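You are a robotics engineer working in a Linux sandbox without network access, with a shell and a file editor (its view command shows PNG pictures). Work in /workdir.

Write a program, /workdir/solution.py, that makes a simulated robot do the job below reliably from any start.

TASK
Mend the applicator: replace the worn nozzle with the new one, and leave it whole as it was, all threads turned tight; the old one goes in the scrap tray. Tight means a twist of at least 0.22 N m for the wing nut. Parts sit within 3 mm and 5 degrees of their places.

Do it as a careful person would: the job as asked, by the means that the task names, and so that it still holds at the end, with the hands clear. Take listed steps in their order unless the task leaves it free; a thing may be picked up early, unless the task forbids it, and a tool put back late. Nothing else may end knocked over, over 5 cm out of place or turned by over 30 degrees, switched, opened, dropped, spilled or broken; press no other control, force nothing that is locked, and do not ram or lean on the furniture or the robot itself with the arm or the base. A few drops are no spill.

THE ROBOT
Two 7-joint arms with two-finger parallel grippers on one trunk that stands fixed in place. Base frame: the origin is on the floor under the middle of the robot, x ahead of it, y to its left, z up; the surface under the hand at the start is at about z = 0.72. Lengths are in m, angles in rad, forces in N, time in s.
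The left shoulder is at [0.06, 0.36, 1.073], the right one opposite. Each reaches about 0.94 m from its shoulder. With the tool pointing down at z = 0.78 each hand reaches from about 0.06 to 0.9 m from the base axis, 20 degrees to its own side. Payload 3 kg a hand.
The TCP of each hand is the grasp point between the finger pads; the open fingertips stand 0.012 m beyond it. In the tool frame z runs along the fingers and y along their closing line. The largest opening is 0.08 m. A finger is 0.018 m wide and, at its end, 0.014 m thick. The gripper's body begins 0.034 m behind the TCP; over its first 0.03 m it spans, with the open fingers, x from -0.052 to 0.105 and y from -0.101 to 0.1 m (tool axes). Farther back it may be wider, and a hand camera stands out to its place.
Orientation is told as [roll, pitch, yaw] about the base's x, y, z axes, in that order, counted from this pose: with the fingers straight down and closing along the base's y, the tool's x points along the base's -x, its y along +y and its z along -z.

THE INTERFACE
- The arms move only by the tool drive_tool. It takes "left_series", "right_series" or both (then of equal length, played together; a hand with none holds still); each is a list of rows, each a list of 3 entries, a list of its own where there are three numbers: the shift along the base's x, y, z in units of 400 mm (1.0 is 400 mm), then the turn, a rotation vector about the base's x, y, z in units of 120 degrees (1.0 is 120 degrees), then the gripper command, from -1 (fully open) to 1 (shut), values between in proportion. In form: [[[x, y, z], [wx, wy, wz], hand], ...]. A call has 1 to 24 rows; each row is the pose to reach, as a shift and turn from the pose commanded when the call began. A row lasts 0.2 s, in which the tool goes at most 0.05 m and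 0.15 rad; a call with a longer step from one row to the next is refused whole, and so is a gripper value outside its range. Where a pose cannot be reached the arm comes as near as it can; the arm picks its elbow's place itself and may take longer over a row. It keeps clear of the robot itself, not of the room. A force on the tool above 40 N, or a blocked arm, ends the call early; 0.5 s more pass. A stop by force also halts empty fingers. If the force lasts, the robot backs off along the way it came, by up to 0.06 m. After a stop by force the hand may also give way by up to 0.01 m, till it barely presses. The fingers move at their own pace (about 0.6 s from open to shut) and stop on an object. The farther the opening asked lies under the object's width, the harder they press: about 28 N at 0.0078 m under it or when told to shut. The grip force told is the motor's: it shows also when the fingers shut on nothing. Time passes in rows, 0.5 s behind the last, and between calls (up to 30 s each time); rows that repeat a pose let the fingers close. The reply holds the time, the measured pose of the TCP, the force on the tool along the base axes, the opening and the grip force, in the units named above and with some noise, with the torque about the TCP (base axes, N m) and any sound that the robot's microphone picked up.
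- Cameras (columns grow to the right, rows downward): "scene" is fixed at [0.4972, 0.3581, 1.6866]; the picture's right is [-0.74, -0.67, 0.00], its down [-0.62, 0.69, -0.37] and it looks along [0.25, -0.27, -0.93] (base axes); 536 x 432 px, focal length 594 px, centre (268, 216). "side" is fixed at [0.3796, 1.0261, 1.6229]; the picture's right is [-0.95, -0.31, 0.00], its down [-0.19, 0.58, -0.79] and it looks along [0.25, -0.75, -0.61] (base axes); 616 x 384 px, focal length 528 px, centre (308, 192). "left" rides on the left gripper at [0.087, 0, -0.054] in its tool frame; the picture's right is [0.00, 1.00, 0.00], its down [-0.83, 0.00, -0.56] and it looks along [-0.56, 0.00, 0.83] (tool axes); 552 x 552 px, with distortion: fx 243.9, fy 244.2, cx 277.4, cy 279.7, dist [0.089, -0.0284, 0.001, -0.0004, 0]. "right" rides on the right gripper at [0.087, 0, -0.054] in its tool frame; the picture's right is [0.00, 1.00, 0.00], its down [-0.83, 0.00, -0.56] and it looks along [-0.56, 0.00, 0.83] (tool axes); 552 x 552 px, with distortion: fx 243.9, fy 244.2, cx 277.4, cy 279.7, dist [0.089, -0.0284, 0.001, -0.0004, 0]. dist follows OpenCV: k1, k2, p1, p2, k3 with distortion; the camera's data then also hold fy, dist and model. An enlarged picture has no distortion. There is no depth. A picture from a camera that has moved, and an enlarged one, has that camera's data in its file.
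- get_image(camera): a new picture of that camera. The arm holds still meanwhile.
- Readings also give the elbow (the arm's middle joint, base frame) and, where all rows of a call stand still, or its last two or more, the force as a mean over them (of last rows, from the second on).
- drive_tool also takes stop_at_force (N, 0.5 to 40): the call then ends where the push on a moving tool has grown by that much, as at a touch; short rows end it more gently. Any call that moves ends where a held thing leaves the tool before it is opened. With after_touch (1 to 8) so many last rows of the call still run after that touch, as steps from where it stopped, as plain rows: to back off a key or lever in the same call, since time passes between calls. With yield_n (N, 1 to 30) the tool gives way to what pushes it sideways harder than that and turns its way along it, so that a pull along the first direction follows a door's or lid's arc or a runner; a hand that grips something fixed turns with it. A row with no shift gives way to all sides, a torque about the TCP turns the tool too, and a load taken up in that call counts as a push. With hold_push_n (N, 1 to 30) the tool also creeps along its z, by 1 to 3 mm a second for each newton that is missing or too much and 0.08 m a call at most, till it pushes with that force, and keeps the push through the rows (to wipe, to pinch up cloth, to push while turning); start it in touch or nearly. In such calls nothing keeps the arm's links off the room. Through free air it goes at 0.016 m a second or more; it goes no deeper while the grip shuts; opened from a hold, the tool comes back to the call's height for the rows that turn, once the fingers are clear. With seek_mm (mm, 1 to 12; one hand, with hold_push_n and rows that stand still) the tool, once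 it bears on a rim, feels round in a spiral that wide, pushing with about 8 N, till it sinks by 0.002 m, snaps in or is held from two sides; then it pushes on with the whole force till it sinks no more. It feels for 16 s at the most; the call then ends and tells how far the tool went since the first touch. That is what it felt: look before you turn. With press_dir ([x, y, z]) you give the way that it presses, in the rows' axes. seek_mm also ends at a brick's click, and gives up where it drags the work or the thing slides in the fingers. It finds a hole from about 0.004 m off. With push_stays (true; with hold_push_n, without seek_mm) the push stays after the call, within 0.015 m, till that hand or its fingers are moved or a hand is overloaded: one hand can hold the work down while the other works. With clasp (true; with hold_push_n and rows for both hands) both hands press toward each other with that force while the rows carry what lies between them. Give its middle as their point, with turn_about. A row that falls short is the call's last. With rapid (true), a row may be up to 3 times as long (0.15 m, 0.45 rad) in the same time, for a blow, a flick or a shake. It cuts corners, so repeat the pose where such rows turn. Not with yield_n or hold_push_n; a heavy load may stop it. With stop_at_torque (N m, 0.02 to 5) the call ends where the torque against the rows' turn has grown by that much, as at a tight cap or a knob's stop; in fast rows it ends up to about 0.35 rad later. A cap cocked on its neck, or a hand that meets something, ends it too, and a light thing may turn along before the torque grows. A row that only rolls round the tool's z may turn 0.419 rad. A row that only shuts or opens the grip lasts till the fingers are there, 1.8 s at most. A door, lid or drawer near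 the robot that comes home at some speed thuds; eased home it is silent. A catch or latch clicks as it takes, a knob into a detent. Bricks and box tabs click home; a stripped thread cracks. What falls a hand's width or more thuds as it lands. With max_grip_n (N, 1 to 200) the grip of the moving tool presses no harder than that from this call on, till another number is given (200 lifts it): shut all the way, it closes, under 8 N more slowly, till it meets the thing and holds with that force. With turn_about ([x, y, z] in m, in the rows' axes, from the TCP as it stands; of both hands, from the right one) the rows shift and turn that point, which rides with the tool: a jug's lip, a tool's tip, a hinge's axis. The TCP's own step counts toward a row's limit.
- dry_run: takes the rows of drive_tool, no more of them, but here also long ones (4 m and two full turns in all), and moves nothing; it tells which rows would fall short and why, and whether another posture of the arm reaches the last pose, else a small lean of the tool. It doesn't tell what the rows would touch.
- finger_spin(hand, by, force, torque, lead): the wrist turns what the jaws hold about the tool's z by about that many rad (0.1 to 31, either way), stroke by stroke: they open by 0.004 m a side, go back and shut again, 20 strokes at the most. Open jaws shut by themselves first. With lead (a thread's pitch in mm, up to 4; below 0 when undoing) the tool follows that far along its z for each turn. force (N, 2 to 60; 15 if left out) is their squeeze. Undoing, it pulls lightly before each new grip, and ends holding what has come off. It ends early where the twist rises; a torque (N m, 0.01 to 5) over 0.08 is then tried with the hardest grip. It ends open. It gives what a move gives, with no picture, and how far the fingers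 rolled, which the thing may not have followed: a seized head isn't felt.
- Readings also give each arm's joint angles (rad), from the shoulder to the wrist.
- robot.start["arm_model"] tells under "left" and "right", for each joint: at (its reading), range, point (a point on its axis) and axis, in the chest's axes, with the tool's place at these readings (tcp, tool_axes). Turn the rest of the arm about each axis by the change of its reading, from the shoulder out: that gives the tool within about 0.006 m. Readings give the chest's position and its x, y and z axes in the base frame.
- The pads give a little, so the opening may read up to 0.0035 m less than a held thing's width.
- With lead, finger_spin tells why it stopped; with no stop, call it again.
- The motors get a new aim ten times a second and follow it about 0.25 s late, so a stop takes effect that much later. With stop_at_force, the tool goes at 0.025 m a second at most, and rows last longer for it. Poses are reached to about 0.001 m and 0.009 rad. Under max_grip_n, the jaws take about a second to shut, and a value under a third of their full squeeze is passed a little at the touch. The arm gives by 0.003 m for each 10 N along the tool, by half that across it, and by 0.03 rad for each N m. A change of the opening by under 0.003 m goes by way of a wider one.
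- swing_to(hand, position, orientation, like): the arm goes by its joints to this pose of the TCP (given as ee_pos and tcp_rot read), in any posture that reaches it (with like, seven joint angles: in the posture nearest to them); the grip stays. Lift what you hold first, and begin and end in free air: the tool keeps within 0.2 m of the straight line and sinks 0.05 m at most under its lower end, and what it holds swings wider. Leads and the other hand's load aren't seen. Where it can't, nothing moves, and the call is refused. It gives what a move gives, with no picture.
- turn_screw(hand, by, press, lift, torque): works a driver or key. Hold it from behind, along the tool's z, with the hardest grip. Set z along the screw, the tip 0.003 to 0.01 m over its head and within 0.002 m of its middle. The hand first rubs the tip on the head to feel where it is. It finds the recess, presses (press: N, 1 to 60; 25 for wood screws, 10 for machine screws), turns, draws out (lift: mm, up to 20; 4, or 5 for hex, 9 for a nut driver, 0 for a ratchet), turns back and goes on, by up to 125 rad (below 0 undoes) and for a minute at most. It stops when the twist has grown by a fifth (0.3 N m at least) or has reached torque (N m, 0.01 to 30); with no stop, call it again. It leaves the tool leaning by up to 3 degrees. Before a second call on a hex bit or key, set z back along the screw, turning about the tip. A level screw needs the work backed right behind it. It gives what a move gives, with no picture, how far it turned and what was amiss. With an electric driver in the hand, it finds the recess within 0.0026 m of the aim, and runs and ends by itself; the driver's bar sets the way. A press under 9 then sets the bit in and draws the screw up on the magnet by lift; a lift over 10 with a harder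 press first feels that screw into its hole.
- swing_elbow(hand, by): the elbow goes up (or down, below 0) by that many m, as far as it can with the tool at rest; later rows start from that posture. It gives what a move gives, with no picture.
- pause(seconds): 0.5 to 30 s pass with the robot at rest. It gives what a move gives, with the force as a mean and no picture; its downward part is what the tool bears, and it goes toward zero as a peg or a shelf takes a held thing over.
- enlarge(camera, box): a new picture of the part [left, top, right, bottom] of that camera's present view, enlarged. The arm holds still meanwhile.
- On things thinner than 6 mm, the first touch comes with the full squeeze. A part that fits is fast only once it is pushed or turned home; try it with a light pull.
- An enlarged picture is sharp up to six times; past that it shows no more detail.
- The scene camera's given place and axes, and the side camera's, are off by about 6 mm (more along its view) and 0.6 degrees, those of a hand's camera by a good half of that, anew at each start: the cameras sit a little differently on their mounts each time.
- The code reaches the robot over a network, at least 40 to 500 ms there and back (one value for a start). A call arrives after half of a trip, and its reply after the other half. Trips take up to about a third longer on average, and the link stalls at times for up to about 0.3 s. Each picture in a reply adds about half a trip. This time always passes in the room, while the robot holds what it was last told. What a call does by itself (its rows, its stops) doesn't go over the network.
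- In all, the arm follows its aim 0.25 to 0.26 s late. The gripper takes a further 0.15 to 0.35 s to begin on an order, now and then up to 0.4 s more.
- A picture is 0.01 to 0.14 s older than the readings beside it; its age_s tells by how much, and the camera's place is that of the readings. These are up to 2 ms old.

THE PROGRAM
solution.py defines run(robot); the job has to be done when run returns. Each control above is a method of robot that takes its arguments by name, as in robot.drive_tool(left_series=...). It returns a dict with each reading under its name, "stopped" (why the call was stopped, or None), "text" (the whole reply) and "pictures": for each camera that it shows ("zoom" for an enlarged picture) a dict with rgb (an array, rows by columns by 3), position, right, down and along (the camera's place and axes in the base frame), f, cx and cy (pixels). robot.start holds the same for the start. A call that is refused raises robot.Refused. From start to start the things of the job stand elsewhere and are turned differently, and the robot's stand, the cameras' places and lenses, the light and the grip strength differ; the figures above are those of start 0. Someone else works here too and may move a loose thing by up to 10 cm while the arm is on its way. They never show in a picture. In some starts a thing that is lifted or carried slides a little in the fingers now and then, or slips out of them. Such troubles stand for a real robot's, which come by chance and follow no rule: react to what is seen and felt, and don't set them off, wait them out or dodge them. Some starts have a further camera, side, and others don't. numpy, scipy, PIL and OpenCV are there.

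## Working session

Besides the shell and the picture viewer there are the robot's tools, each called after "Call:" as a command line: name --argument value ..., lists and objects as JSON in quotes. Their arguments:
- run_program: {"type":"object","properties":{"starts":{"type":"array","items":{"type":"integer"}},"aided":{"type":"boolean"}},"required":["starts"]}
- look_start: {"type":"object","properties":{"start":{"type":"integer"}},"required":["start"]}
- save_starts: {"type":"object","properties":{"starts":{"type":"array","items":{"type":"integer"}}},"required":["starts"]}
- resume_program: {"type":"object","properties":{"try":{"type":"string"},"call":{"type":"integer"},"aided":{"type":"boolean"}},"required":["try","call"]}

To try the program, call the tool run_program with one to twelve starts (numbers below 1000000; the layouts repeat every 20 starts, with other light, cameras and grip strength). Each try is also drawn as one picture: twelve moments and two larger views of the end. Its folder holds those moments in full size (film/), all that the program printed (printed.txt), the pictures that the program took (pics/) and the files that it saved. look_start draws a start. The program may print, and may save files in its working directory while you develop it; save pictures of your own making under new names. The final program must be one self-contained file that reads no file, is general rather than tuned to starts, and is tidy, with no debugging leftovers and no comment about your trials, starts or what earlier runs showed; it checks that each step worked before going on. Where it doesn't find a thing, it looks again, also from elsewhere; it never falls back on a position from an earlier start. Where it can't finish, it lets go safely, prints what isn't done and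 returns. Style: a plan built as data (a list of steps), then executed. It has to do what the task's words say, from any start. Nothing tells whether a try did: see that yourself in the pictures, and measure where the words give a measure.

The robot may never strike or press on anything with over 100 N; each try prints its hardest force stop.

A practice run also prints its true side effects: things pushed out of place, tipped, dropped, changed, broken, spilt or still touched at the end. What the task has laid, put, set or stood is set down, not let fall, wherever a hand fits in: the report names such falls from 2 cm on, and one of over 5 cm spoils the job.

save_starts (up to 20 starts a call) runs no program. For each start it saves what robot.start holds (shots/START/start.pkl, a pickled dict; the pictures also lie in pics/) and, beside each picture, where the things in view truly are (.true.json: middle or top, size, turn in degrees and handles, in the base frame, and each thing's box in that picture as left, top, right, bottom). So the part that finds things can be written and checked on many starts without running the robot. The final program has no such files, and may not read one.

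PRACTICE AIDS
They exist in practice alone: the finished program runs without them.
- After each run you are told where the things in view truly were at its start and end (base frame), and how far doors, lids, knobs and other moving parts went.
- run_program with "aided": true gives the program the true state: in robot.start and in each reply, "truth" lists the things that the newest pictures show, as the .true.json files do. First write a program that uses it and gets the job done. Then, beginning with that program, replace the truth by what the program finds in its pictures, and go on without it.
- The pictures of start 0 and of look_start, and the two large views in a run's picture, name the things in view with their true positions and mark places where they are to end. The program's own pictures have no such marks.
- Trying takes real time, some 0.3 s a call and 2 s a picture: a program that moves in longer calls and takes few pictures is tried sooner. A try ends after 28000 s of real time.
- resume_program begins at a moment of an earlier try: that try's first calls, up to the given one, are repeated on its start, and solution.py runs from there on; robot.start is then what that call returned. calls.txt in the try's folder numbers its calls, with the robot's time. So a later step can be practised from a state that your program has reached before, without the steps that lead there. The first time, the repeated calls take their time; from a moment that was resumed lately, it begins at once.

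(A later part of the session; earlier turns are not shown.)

Call:
run_program --starts '[140,142,143,145,147,149,151,154,156,158]' --aided false

```text
start 140: the program ran to its end; ended at 802 s after 351 calls; force stops 0; side effects: none; picture: runs/052_start140/film.png
truly, at the start (base frame, m): new nozzle middle [0.615, 0.142, 0.75], turned -66.0 degrees; clamp plate middle [0.735, 0.25, 0.794], turned -90.0 degrees; wing nut middle [0.735, 0.306, 0.813], turned -90.0 degrees; wing nut middle [0.735, 0.194, 0.813], turned -90.0 degrees; worn nozzle middle [0.735, 0.25, 0.803], turned -90.0 degrees; scrap top [0.768, 0.087, 0.724], turned 143.0 degrees; green plug middle [0.621, 0.395, 0.727], turned 1.0 degrees
truly, at the end (base frame, m): new nozzle middle [0.735, 0.25, 0.803], turned -95.0 degrees; clamp plate middle [0.735, 0.25, 0.794], turned -90.0 degrees; wing nut middle [0.735, 0.306, 0.813], turned 51.0 degrees; wing nut middle [0.735, 0.194, 0.813], turned -141.0 degrees; worn nozzle middle [0.769, 0.085, 0.754], turned -60.0 degrees; scrap top [0.768, 0.087, 0.724], turned 143.0 degrees; green plug middle [0.621, 0.395, 0.727], turned 1.0 degrees; red plug middle [0.693, 0.395, 0.727], turned 1.0 degrees; blue plug middle [0.657, 0.455, 0.727], turned 1.0 degrees; white plug middle [0.729, 0.455, 0.727], turned 1.0 degrees
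done: move the right arm out of the way
done: survey the bench
done: find room for the parts
done: unscrew the left nut and put it aside
done: unscrew the right nut and put it aside
done: put the clamp plate aside
done: put the worn nozzle in the scrap tray
done: fit the new nozzle
done: fit the clamp plate
done: start the left nut on its stud
done: run the left nut down
done: start the right nut on its stud
done: run the right nut down
the right nut is tight: it bore 0.66 N m (0.22 asked)
done: tighten the right nut
the left nut is tight: it bore 0.72 N m (0.22 asked)
done: tighten the left nut
the right nut is tight: it bore 0.75 N m (0.22 asked)
done: try the right nut again
the clamp plate sits 0.6 mm from its place and leans 0.1 degrees
the new nozzle sits 0.5 mm from its place and leans 0.5 degrees
the left nut sits 1.0 mm from its place and leans 1.3 degrees
the right nut sits 1.2 mm from its place and leans 0.6 degrees
done: inspect the applicator
done: look into the scrap tray

start 142: the program ran to its end; ended at 874 s after 417 calls; force stops 0; side effects: none; picture: runs/052_start142/film.png
truly, at the start (base frame, m): new nozzle middle [0.604, 0.245, 0.75], turned 86.0 degrees; clamp plate middle [0.735, 0.25, 0.794], turned -90.0 degrees; wing nut middle [0.735, 0.306, 0.813], turned -90.0 degrees; wing nut middle [0.735, 0.194, 0.813], turned -90.0 degrees; worn nozzle middle [0.735, 0.25, 0.803], turned -90.0 degrees; scrap top [0.615, -0.032, 0.724], turned -73.0 degrees; scrap tray middle [0.615, -0.032, 0.735], turned -73.0 degrees; green plug middle [0.621, 0.395, 0.727], turned 1.0 degrees; blue plug middle [0.657, 0.455, 0.727], turned 1.0 degrees; red plug middle [0.693, 0.395, 0.727], turned 1.0 degrees
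truly, at the end (base frame, m): new nozzle middle [0.735, 0.25, 0.803], turned 57.0 degrees; clamp plate middle [0.735, 0.249, 0.794], turned -90.0 degrees; wing nut middle [0.735, 0.306, 0.813], turned 42.0 degrees; wing nut middle [0.735, 0.194, 0.813], turned 30.0 degrees; worn nozzle middle [0.614, -0.033, 0.754], turned -75.0 degrees; scrap top [0.615, -0.032, 0.724], turned -73.0 degrees; green plug middle [0.621, 0.395, 0.727], turned 1.0 degrees; red plug middle [0.693, 0.395, 0.727], turned 1.0 degrees; blue plug middle [0.657, 0.455, 0.727], turned 1.0 degrees; white plug middle [0.729, 0.455, 0.727], turned 1.0 degrees
done: move the right arm out of the way
done: survey the bench
done: find room for the parts
done: unscrew the left nut and put it aside
done: unscrew the right nut and put it aside
done: put the clamp plate aside
done: put the worn nozzle in the scrap tray
done: fit the new nozzle
done: fit the clamp plate
done: start the left nut on its stud
done: run the left nut down
start the right nut on its stud: a move was stopped (stopped in row 14 (left hand): the held thing left the tool; the commanded pose is now the measured one)
the right nut slipped out of the fingers
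done: start the right nut on its stud
done: run the right nut down
the right nut is tight: it bore 0.77 N m (0.22 asked)
done: tighten the right nut
the left nut is tight: it bore 0.71 N m (0.22 asked)
done: tighten the left nut
the right nut is tight: it bore 0.70 N m (0.22 asked)
done: try the right nut again
the clamp plate sits 0.9 mm from its place and leans 0.1 degrees
the new nozzle sits 1.0 mm from its place and leans 0.8 degrees
the left nut sits 0.6 mm from its place and leans 0.8 degrees
the right nut sits 0.3 mm from its place and leans 1.1 degrees
done: inspect the applicator
done: look into the scrap tray

start 143: the program ran to its end; ended at 882 s after 354 calls; force stops 0; side effects: none; picture: runs/052_start143/film.png
truly, at the start (base frame, m): new nozzle middle [0.599, 0.075, 0.75], turned -39.0 degrees; clamp plate middle [0.735, 0.2, 0.794], turned -90.0 degrees; wing nut middle [0.735, 0.256, 0.813], turned -90.0 degrees; wing nut middle [0.735, 0.144, 0.813], turned -90.0 degrees; worn nozzle middle [0.735, 0.2, 0.803], turned -90.0 degrees; scrap top [0.738, -0.128, 0.724], turned -78.0 degrees; green plug middle [0.621, 0.345, 0.727], turned 1.0 degrees; blue plug middle [0.657, 0.405, 0.727], turned 1.0 degrees; red plug middle [0.693, 0.345, 0.727], turned 1.0 degrees; white plug middle [0.729, 0.405, 0.727], turned 1.0 degrees; scrap tray middle [0.738, -0.128, 0.735], turned -78.0 degrees
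truly, at the end (base frame, m): new nozzle middle [0.735, 0.199, 0.803], turned -56.0 degrees; clamp plate middle [0.736, 0.199, 0.794], turned -90.0 degrees; wing nut middle [0.735, 0.256, 0.813], turned 60.0 degrees; wing nut middle [0.735, 0.144, 0.813], turned 16.0 degrees; worn nozzle middle [0.739, -0.128, 0.754], turned -75.0 degrees; scrap top [0.738, -0.128, 0.724], turned -78.0 degrees; green plug middle [0.621, 0.345, 0.727], turned 1.0 degrees; red plug middle [0.693, 0.345, 0.727], turned 1.0 degrees; white plug middle [0.729, 0.405, 0.727], turned 1.0 degrees
done: move the right arm out of the way
done: survey the bench
done: find room for the parts
done: unscrew the left nut and put it aside
done: unscrew the right nut and put it aside
done: put the clamp plate aside
done: put the worn nozzle in the scrap tray
done: fit the new nozzle
done: fit the clamp plate
done: start the left nut on its stud
done: run the left nut down
done: start the right nut on its stud
done: run the right nut down
the right nut is tight: it bore 0.85 N m (0.22 asked)
done: tighten the right nut
the left nut is tight: it bore 0.68 N m (0.22 asked)
done: tighten the left nut
the right nut is tight: it bore 0.83 N m (0.22 asked)
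done: try the right nut again
the clamp plate sits 1.2 mm from its place and leans 0.2 degrees
the new nozzle sits 1.3 mm from its place and leans 0.8 degrees
the left nut sits 1.2 mm from its place and leans 1.1 degrees
the right nut sits 0.7 mm from its place and leans 0.7 degrees
done: inspect the applicator
done: look into the scrap tray

start 145: the program ran to its end; ended at 780 s after 367 calls; force stops 0; side effects: none; picture: runs/052_start145/film.png
truly, at the start (base frame, m): new nozzle middle [0.631, 0.017, 0.75], turned -139.0 degrees; clamp plate middle [0.735, 0.2, 0.794], turned -90.0 degrees; wing nut middle [0.735, 0.256, 0.813], turned -90.0 degrees; wing nut middle [0.735, 0.144, 0.813], turned -90.0 degrees; worn nozzle middle [0.735, 0.2, 0.803], turned -90.0 degrees; scrap top [0.667, -0.133, 0.724], turned -76.0 degrees; green plug middle [0.621, 0.345, 0.727], turned 1.0 degrees; blue plug middle [0.657, 0.405, 0.727], turned 1.0 degrees; red plug middle [0.693, 0.345, 0.727], turned 1.0 degrees; white plug middle [0.729, 0.405, 0.727], turned 1.0 degrees; scrap tray middle [0.667, -0.133, 0.735], turned -76.0 degrees
truly, at the end (base frame, m): new nozzle middle [0.735, 0.2, 0.803], turned -153.0 degrees; clamp plate middle [0.735, 0.201, 0.794], turned -90.0 degrees; wing nut middle [0.735, 0.256, 0.813], turned 55.0 degrees; wing nut middle [0.735, 0.144, 0.813], turned 28.0 degrees; worn nozzle middle [0.659, -0.126, 0.754], turned -90.0 degrees; scrap top [0.667, -0.133, 0.724], turned -76.0 degrees; white plug middle [0.729, 0.405, 0.727], turned 1.0 degrees
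done: move the right arm out of the way
done: survey the bench
done: find room for the parts
done: unscrew the left nut and put it aside
done: unscrew the right nut and put it aside
done: put the clamp plate aside
done: put the worn nozzle in the scrap tray
done: fit the new nozzle
done: fit the clamp plate
done: start the left nut on its stud
done: run the left nut down
done: start the right nut on its stud
done: run the right nut down
the right nut is tight: it bore 0.78 N m (0.22 asked)
done: tighten the right nut
the left nut is tight: it bore 0.71 N m (0.22 asked)
done: tighten the left nut
the right nut is tight: it bore 0.83 N m (0.22 asked)
done: try the right nut again
the clamp plate sits 0.8 mm from its place and leans 0.4 degrees
the new nozzle sits 0.8 mm from its place and leans 0.6 degrees
the left nut sits 0.9 mm from its place and leans 1.1 degrees
the right nut sits 0.6 mm from its place and leans 1.2 degrees
done: inspect the applicator
done: look into the scrap tray

start 147: the program ran to its end; ended at 824 s after 389 calls; force stops 0; side effects: none; picture: runs/052_start147/film.png
truly, at the start (base frame, m): new nozzle middle [0.609, 0.202, 0.75], turned 147.0 degrees; clamp plate middle [0.735, 0.15, 0.794], turned -90.0 degrees; wing nut middle [0.735, 0.206, 0.813], turned -90.0 degrees; wing nut middle [0.735, 0.094, 0.813], turned -90.0 degrees; worn nozzle middle [0.735, 0.15, 0.803], turned -90.0 degrees; scrap top [0.707, -0.003, 0.724], turned 63.0 degrees; green plug middle [0.621, 0.295, 0.727], turned 1.0 degrees; blue plug middle [0.657, 0.355, 0.727], turned 1.0 degrees; scrap tray middle [0.707, -0.003, 0.735], turned 63.0 degrees; red plug middle [0.693, 0.295, 0.727], turned 1.0 degrees; white plug middle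 [0.729, 0.355, 0.727], turned 1.0 degrees
truly, at the end (base frame, m): new nozzle middle [0.734, 0.149, 0.804], turned 111.0 degrees; clamp plate middle [0.735, 0.15, 0.794], turned -91.0 degrees; wing nut middle [0.735, 0.206, 0.813], turned 88.0 degrees; wing nut middle [0.735, 0.094, 0.813], turned -161.0 degrees; worn nozzle middle [0.708, -0.004, 0.754], turned -105.0 degrees; scrap top [0.707, -0.003, 0.724], turned 63.0 degrees; green plug middle [0.621, 0.295, 0.727], turned 1.0 degrees; blue plug middle [0.657, 0.355, 0.727], turned 1.0 degrees; red plug middle [0.693, 0.295, 0.727], turned 1.0 degrees; white plug middle [0.729, 0.355, 0.727], turned 1.0 degrees
done: move the right arm out of the way
done: survey the bench
done: find room for the parts
done: unscrew the left nut and put it aside
done: unscrew the right nut and put it aside
done: put the clamp plate aside
done: put the worn nozzle in the scrap tray
done: fit the new nozzle
done: fit the clamp plate
done: start the left nut on its stud
done: run the left nut down
done: start the right nut on its stud
done: run the right nut down
the right nut is tight: it bore 0.66 N m (0.22 asked)
done: tighten the right nut
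the left nut is tight: it bore 0.72 N m (0.22 asked)
done: tighten the left nut
the right nut is tight: it bore 0.70 N m (0.22 asked)
done: try the right nut again
the clamp plate sits 1.0 mm from its place and leans 0.4 degrees
the new nozzle sits 0.6 mm from its place and leans 0.7 degrees
the left nut sits 1.3 mm from its place and leans 0.5 degrees
the right nut sits 1.0 mm from its place and leans 0.8 degrees
done: inspect the applicator
done: look into the scrap tray

start 149: the program ran to its end; ended at 759 s after 354 calls; force stops 0; side effects: none; picture: runs/052_start149/film.png
truly, at the start (base frame, m): new nozzle middle [0.595, 0.208, 0.75], turned 135.0 degrees; clamp plate middle [0.735, 0.2, 0.794], turned -90.0 degrees; wing nut middle [0.735, 0.256, 0.813], turned -90.0 degrees; wing nut middle [0.735, 0.144, 0.813], turned -90.0 degrees; worn nozzle middle [0.735, 0.2, 0.803], turned -90.0 degrees; scrap top [0.714, -0.054, 0.724], turned -55.0 degrees; green plug middle [0.621, 0.345, 0.727], turned 1.0 degrees; blue plug middle [0.657, 0.405, 0.727], turned 1.0 degrees; red plug middle [0.693, 0.345, 0.727], turned 1.0 degrees; scrap tray middle [0.714, -0.054, 0.735], turned -55.0 degrees
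truly, at the end (base frame, m): new nozzle middle [0.735, 0.199, 0.803], turned 99.0 degrees; clamp plate middle [0.735, 0.199, 0.794], turned -90.0 degrees; wing nut middle [0.735, 0.256, 0.813], turned 62.0 degrees; wing nut middle [0.735, 0.144, 0.813], turned 26.0 degrees; worn nozzle middle [0.704, -0.048, 0.754], turned -90.0 degrees; scrap top [0.714, -0.054, 0.724], turned -55.0 degrees; green plug middle [0.621, 0.345, 0.727], turned 1.0 degrees; blue plug middle [0.657, 0.405, 0.727], turned 1.0 degrees; red plug middle [0.693, 0.345, 0.727], turned 1.0 degrees; white plug middle [0.729, 0.405, 0.727], turned 1.0 degrees
done: move the right arm out of the way
done: survey the bench
done: find room for the parts
done: unscrew the left nut and put it aside
done: unscrew the right nut and put it aside
done: put the clamp plate aside
done: put the worn nozzle in the scrap tray
done: fit the new nozzle
done: fit the clamp plate
done: start the left nut on its stud
done: run the left nut down
done: start the right nut on its stud
done: run the right nut down
the right nut is tight: it bore 0.68 N m (0.22 asked)
done: tighten the right nut
the left nut is tight: it bore 0.68 N m (0.22 asked)
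done: tighten the left nut
the right nut is tight: it bore 0.66 N m (0.22 asked)
done: try the right nut again
the clamp plate sits 0.6 mm from its place and leans 0.1 degrees
the new nozzle sits 0.9 mm from its place and leans 0.6 degrees
the left nut sits 1.1 mm from its place and leans 0.5 degrees
the right nut sits 1.1 mm from its place and leans 0.8 degrees
done: inspect the applicator
done: look into the scrap tray

start 151: the program ran to its end; ended at 866 s after 367 calls; force stops 0; side effects: none; picture: runs/052_start151/film.png
truly, at the start (base frame, m): new nozzle middle [0.821, 0.103, 0.75], turned -131.0 degrees; clamp plate middle [0.735, 0.15, 0.794], turned -90.0 degrees; wing nut middle [0.735, 0.206, 0.813], turned -90.0 degrees; wing nut middle [0.735, 0.094, 0.813], turned -90.0 degrees; worn nozzle middle [0.735, 0.15, 0.803], turned -90.0 degrees; scrap top [0.663, 0.023, 0.724], turned 62.0 degrees; green plug middle [0.621, 0.295, 0.727], turned 1.0 degrees; scrap tray middle [0.663, 0.023, 0.735], turned 62.0 degrees; blue plug middle [0.657, 0.355, 0.727], turned 1.0 degrees; red plug middle [0.693, 0.295, 0.727], turned 1.0 degrees; white plug middle [0.729, 0.355, 0.727], turned 1.0 degrees
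truly, at the end (base frame, m): new nozzle middle [0.735, 0.15, 0.803], turned 16.0 degrees; clamp plate middle [0.735, 0.15, 0.794], turned -90.0 degrees; wing nut middle [0.735, 0.206, 0.813], turned 56.0 degrees; wing nut middle [0.735, 0.094, 0.813], turned 9.0 degrees; worn nozzle middle [0.663, 0.024, 0.754], turned -45.0 degrees; scrap top [0.663, 0.023, 0.724], turned 62.0 degrees; green plug middle [0.621, 0.295, 0.727], turned 1.0 degrees; blue plug middle [0.657, 0.355, 0.727], turned 1.0 degrees; red plug middle [0.693, 0.295, 0.727], turned 1.0 degrees; white plug middle [0.729, 0.355, 0.727], turned 1.0 degrees; scrap tray middle [0.663, 0.023, 0.735], turned 62.0 degrees
done: move the right arm out of the way
done: survey the bench
done: find room for the parts
done: unscrew the left nut and put it aside
done: unscrew the right nut and put it aside
done: put the clamp plate aside
done: put the worn nozzle in the scrap tray
done: fit the new nozzle
done: fit the clamp plate
done: start the left nut on its stud
done: run the left nut down
done: start the right nut on its stud
done: run the right nut down
the right nut is tight: it bore 0.89 N m (0.22 asked)
done: tighten the right nut
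the left nut is tight: it bore 0.78 N m (0.22 asked)
done: tighten the left nut
the right nut is tight: it bore 0.82 N m (0.22 asked)
done: try the right nut again
the clamp plate sits 0.7 mm from its place and leans 0.2 degrees
the new nozzle sits 0.6 mm from its place and leans 0.3 degrees
the left nut sits 0.9 mm from its place and leans 1.1 degrees
the right nut sits 0.6 mm from its place and leans 0.4 degrees
done: inspect the applicator
done: look into the scrap tray

start 154: the program ran to its end; ended at 878 s after 389 calls; force stops 0; side effects: none; picture: runs/052_start154/film.png
truly, at the start (base frame, m): new nozzle middle [0.631, -0.008, 0.75], turned -44.0 degrees; clamp plate middle [0.735, 0.2, 0.794], turned -90.0 degrees; wing nut middle [0.735, 0.256, 0.813], turned -90.0 degrees; wing nut middle [0.735, 0.144, 0.813], turned -90.0 degrees; worn nozzle middle [0.735, 0.2, 0.803], turned -90.0 degrees; scrap top [0.822, -0.072, 0.724], turned -78.0 degrees; green plug middle [0.621, 0.345, 0.727], turned 1.0 degrees; blue plug middle [0.657, 0.405, 0.727], turned 1.0 degrees; red plug middle [0.693, 0.345, 0.727], turned 1.0 degrees; white plug middle [0.729, 0.405, 0.727], turned 1.0 degrees; scrap tray middle [0.822, -0.072, 0.735], turned -78.0 degrees
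truly, at the end (base frame, m): new nozzle middle [0.735, 0.199, 0.803], turned -59.0 degrees; clamp plate middle [0.735, 0.199, 0.794], turned -90.0 degrees; wing nut middle [0.735, 0.256, 0.813], turned 44.0 degrees; wing nut middle [0.735, 0.144, 0.813], turned 19.0 degrees; worn nozzle middle [0.812, -0.066, 0.754], turned -74.0 degrees; scrap top [0.822, -0.072, 0.724], turned -78.0 degrees; green plug middle [0.621, 0.345, 0.727], turned 1.0 degrees; blue plug middle [0.657, 0.405, 0.727], turned 1.0 degrees; red plug middle [0.693, 0.345, 0.727], turned 1.0 degrees; white plug middle [0.729, 0.405, 0.727], turned 1.0 degrees
done: move the right arm out of the way
done: survey the bench
done: find room for the parts
done: unscrew the left nut and put it aside
done: unscrew the right nut and put it aside
done: put the clamp plate aside
done: put the worn nozzle in the scrap tray
done: fit the new nozzle
done: fit the clamp plate
done: start the left nut on its stud
done: run the left nut down
done: start the right nut on its stud
done: run the right nut down
the right nut is tight: it bore 0.72 N m (0.22 asked)
done: tighten the right nut
the left nut is tight: it bore 0.87 N m (0.22 asked)
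done: tighten the left nut
the right nut is tight: it bore 0.94 N m (0.22 asked)
done: try the right nut again
the clamp plate sits 1.7 mm from its place and leans 0.3 degrees
the new nozzle sits 1.8 mm from its place and leans 1.2 degrees
the left nut sits 0.3 mm from its place and leans 2.2 degrees
the right nut sits 0.6 mm from its place and leans 1.7 degrees
done: inspect the applicator
done: look into the scrap tray

start 156: the program ran to its end; ended at 788 s after 384 calls; force stops 0; side effects: none; picture: runs/052_start156/film.png
truly, at the start (base frame, m): new nozzle middle [0.792, -0.027, 0.75], turned -123.0 degrees; clamp plate middle [0.735, 0.2, 0.794], turned -90.0 degrees; wing nut middle [0.735, 0.256, 0.813], turned -90.0 degrees; wing nut middle [0.735, 0.144, 0.813], turned -90.0 degrees; worn nozzle middle [0.735, 0.2, 0.803], turned -90.0 degrees; scrap top [0.64, -0.127, 0.724], turned -78.0 degrees; scrap tray middle [0.64, -0.127, 0.735], turned -78.0 degrees; green plug middle [0.621, 0.345, 0.727], turned 1.0 degrees; blue plug middle [0.657, 0.405, 0.727], turned 1.0 degrees; red plug middle [0.693, 0.345, 0.727], turned 1.0 degrees; white plug middle [0.729, 0.405, 0.727], turned 1.0 degrees; applicator leaflet middle [0.973, 0.014, 0.853], turned -91.0 degrees
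truly, at the end (base frame, m): new nozzle middle [0.735, 0.2, 0.803], turned -140.0 degrees; clamp plate middle [0.735, 0.199, 0.794], turned -90.0 degrees; wing nut middle [0.735, 0.256, 0.813], turned 46.0 degrees; wing nut middle [0.735, 0.144, 0.813], turned 30.0 degrees; worn nozzle middle [0.64, -0.128, 0.754], turned -90.0 degrees; scrap top [0.64, -0.127, 0.724], turned -78.0 degrees; green plug middle [0.621, 0.345, 0.727], turned 1.0 degrees; blue plug middle [0.657, 0.405, 0.727], turned 1.0 degrees; red plug middle [0.693, 0.345, 0.727], turned 1.0 degrees; white plug middle [0.729, 0.405, 0.727], turned 1.0 degrees
done: move the right arm out of the way
done: survey the bench
done: find room for the parts
done: unscrew the left nut and put it aside
done: unscrew the right nut and put it aside
done: put the clamp plate aside
done: put the worn nozzle in the scrap tray
done: fit the new nozzle
done: fit the clamp plate
done: start the left nut on its stud
done: run the left nut down
done: start the right nut on its stud
done: run the right nut down
the right nut is tight: it bore 0.67 N m (0.22 asked)
done: tighten the right nut
the left nut is tight: it bore 0.87 N m (0.22 asked)
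done: tighten the left nut
the right nut is tight: it bore 0.98 N m (0.22 asked)
done: try the right nut again
the clamp plate sits 1.2 mm from its place and leans 0.2 degrees
the new nozzle sits 0.7 mm from its place and leans 0.6 degrees
the left nut sits 0.7 mm from its place and leans 1.8 degrees
the right nut sits 0.7 mm from its place and leans 1.1 degrees
done: inspect the applicator
done: look into the scrap tray

start 158: the program ran to its end; ended at 901 s after 381 calls; force stops 0; side effects: none; picture: runs/052_start158/film.png
truly, at the start (base frame, m): new nozzle middle [0.594, -0.059, 0.75], turned -165.0 degrees; clamp plate middle [0.735, 0.2, 0.794], turned -90.0 degrees; wing nut middle [0.735, 0.256, 0.813], turned -90.0 degrees; wing nut middle [0.735, 0.144, 0.813], turned -90.0 degrees; worn nozzle middle [0.735, 0.2, 0.803], turned -90.0 degrees; scrap top [0.745, -0.109, 0.724], turned -80.0 degrees; green plug middle [0.621, 0.345, 0.727], turned 1.0 degrees; scrap tray middle [0.745, -0.109, 0.735], turned -80.0 degrees; blue plug middle [0.657, 0.405, 0.727], turned 1.0 degrees; red plug middle [0.693, 0.345, 0.727], turned 1.0 degrees; white plug middle [0.729, 0.405, 0.727], turned 1.0 degrees
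truly, at the end (base frame, m): new nozzle middle [0.735, 0.2, 0.803], turned -167.0 degrees; clamp plate middle [0.735, 0.199, 0.794], turned -90.0 degrees; wing nut middle [0.735, 0.256, 0.813], turned 57.0 degrees; wing nut middle [0.735, 0.144, 0.813], turned 26.0 degrees; worn nozzle middle [0.746, -0.11, 0.754], turned -75.0 degrees; scrap top [0.745, -0.109, 0.724], turned -80.0 degrees; green plug middle [0.621, 0.345, 0.727], turned 1.0 degrees; white plug middle [0.729, 0.405, 0.727], turned 1.0 degrees
done: move the right arm out of the way
done: survey the bench
done: find room for the parts
done: unscrew the left nut and put it aside
done: unscrew the right nut and put it aside
done: put the clamp plate aside
done: put the worn nozzle in the scrap tray
done: fit the new nozzle
done: fit the clamp plate
done: start the left nut on its stud
done: run the left nut down
done: start the right nut on its stud
done: run the right nut down
the right nut is tight: it bore 0.83 N m (0.22 asked)
done: tighten the right nut
the left nut is tight: it bore 0.77 N m (0.22 asked)
done: tighten the left nut
the right nut is tight: it bore 0.85 N m (0.22 asked)
done: try the right nut again
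the clamp plate sits 1.0 mm from its place and leans 0.2 degrees
the new nozzle sits 0.9 mm from its place and leans 0.4 degrees
the left nut sits 0.6 mm from its place and leans 0.6 degrees
the right nut sits 0.9 mm from its place and leans 1.1 degrees
done: inspect the applicator
done: look into the scrap tray
```

View /workdir/runs/052_start142/film.png

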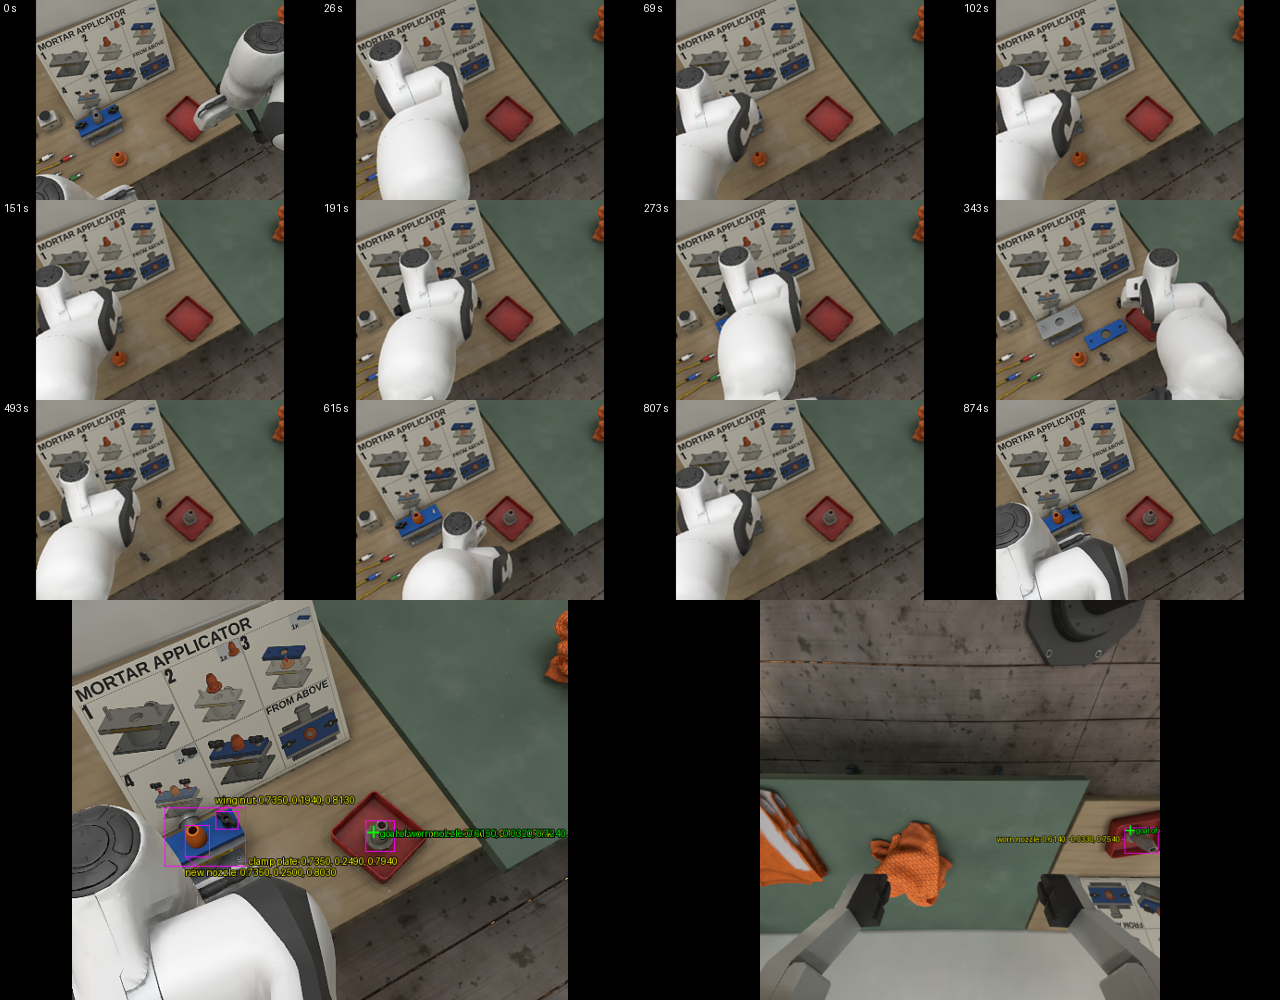

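```bash
cd /workdir && cmp solution.py runs/052_start142/solution.py && echo "same as the run"; grep -nE "open\(|pickle|truth|imwrite|/workdir|Spy" solution.py; python3 - <<'E'
import cv2,numpy as np,glob
ims=[]
for d in sorted(glob.glob('runs/052_start*')):
    im=cv2.imread(sorted(glob.glob(d+'/film/*.png'))[-1]); im=cv2.resize(im,(400,322),interpolation=cv2.INTER_AREA)
    cv2.putText(im,d[-3:],(4,20),0,0.7,(0,255,255),2); ims.append(im)
ims+=[np.zeros_like(ims[0])]*2
cv2.imwrite('m.png',np.vstack([np.hstack(ims[i:i+4]) for i in range(0,12,4)]))
E
```

```text
same as the run
```

View /workdir/m.png

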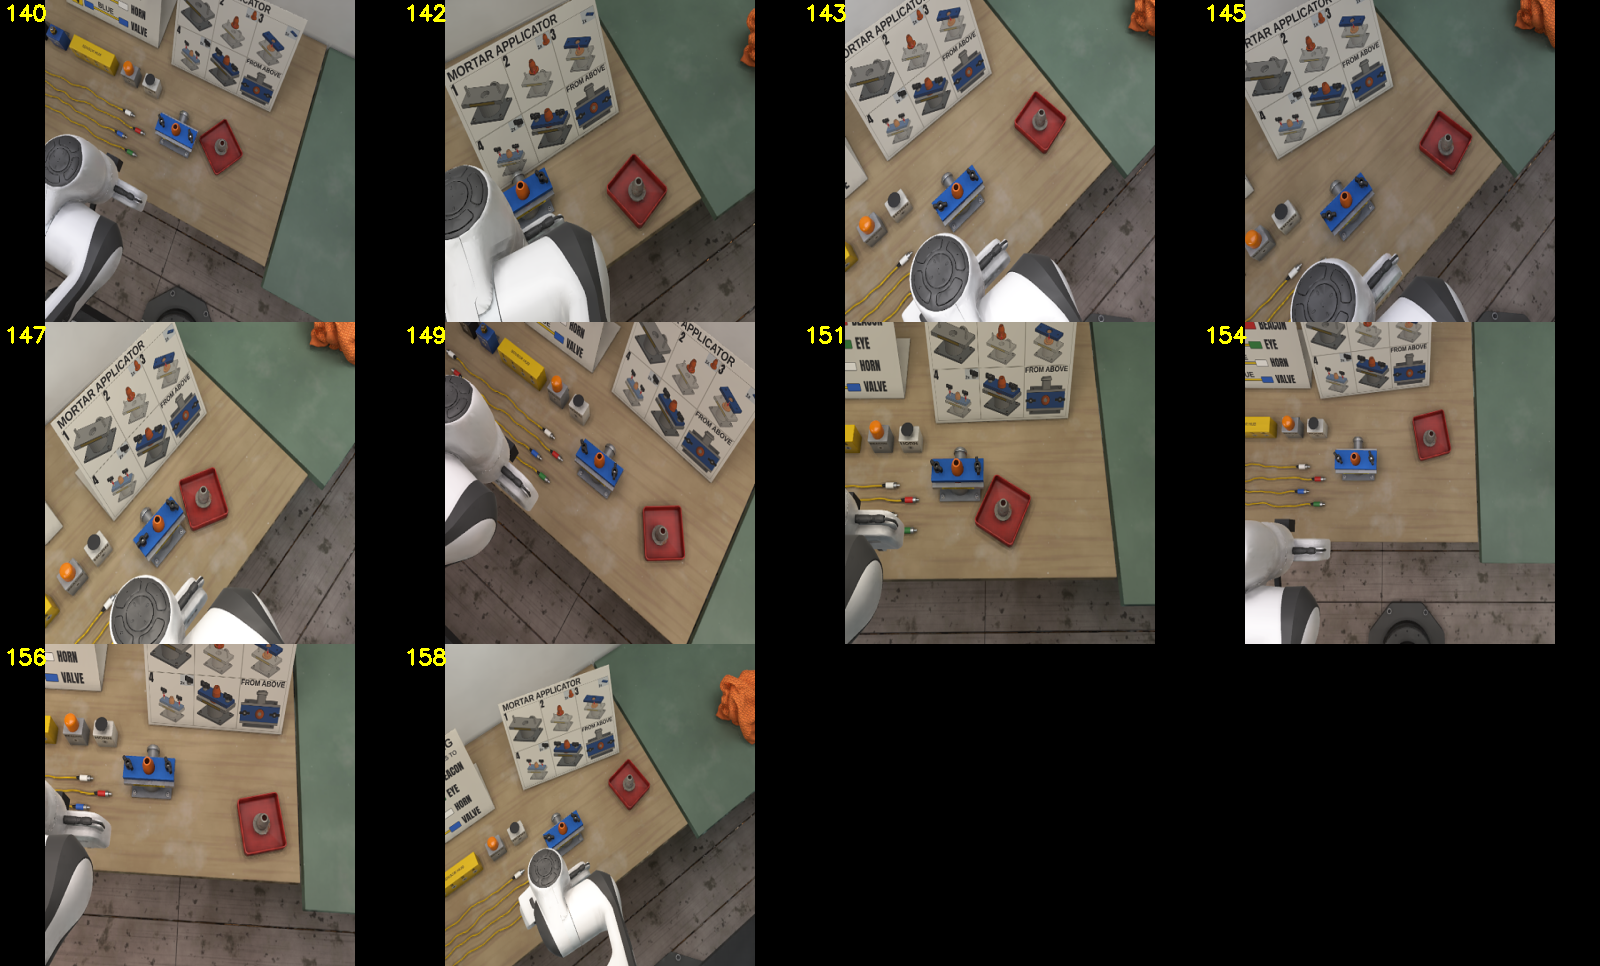

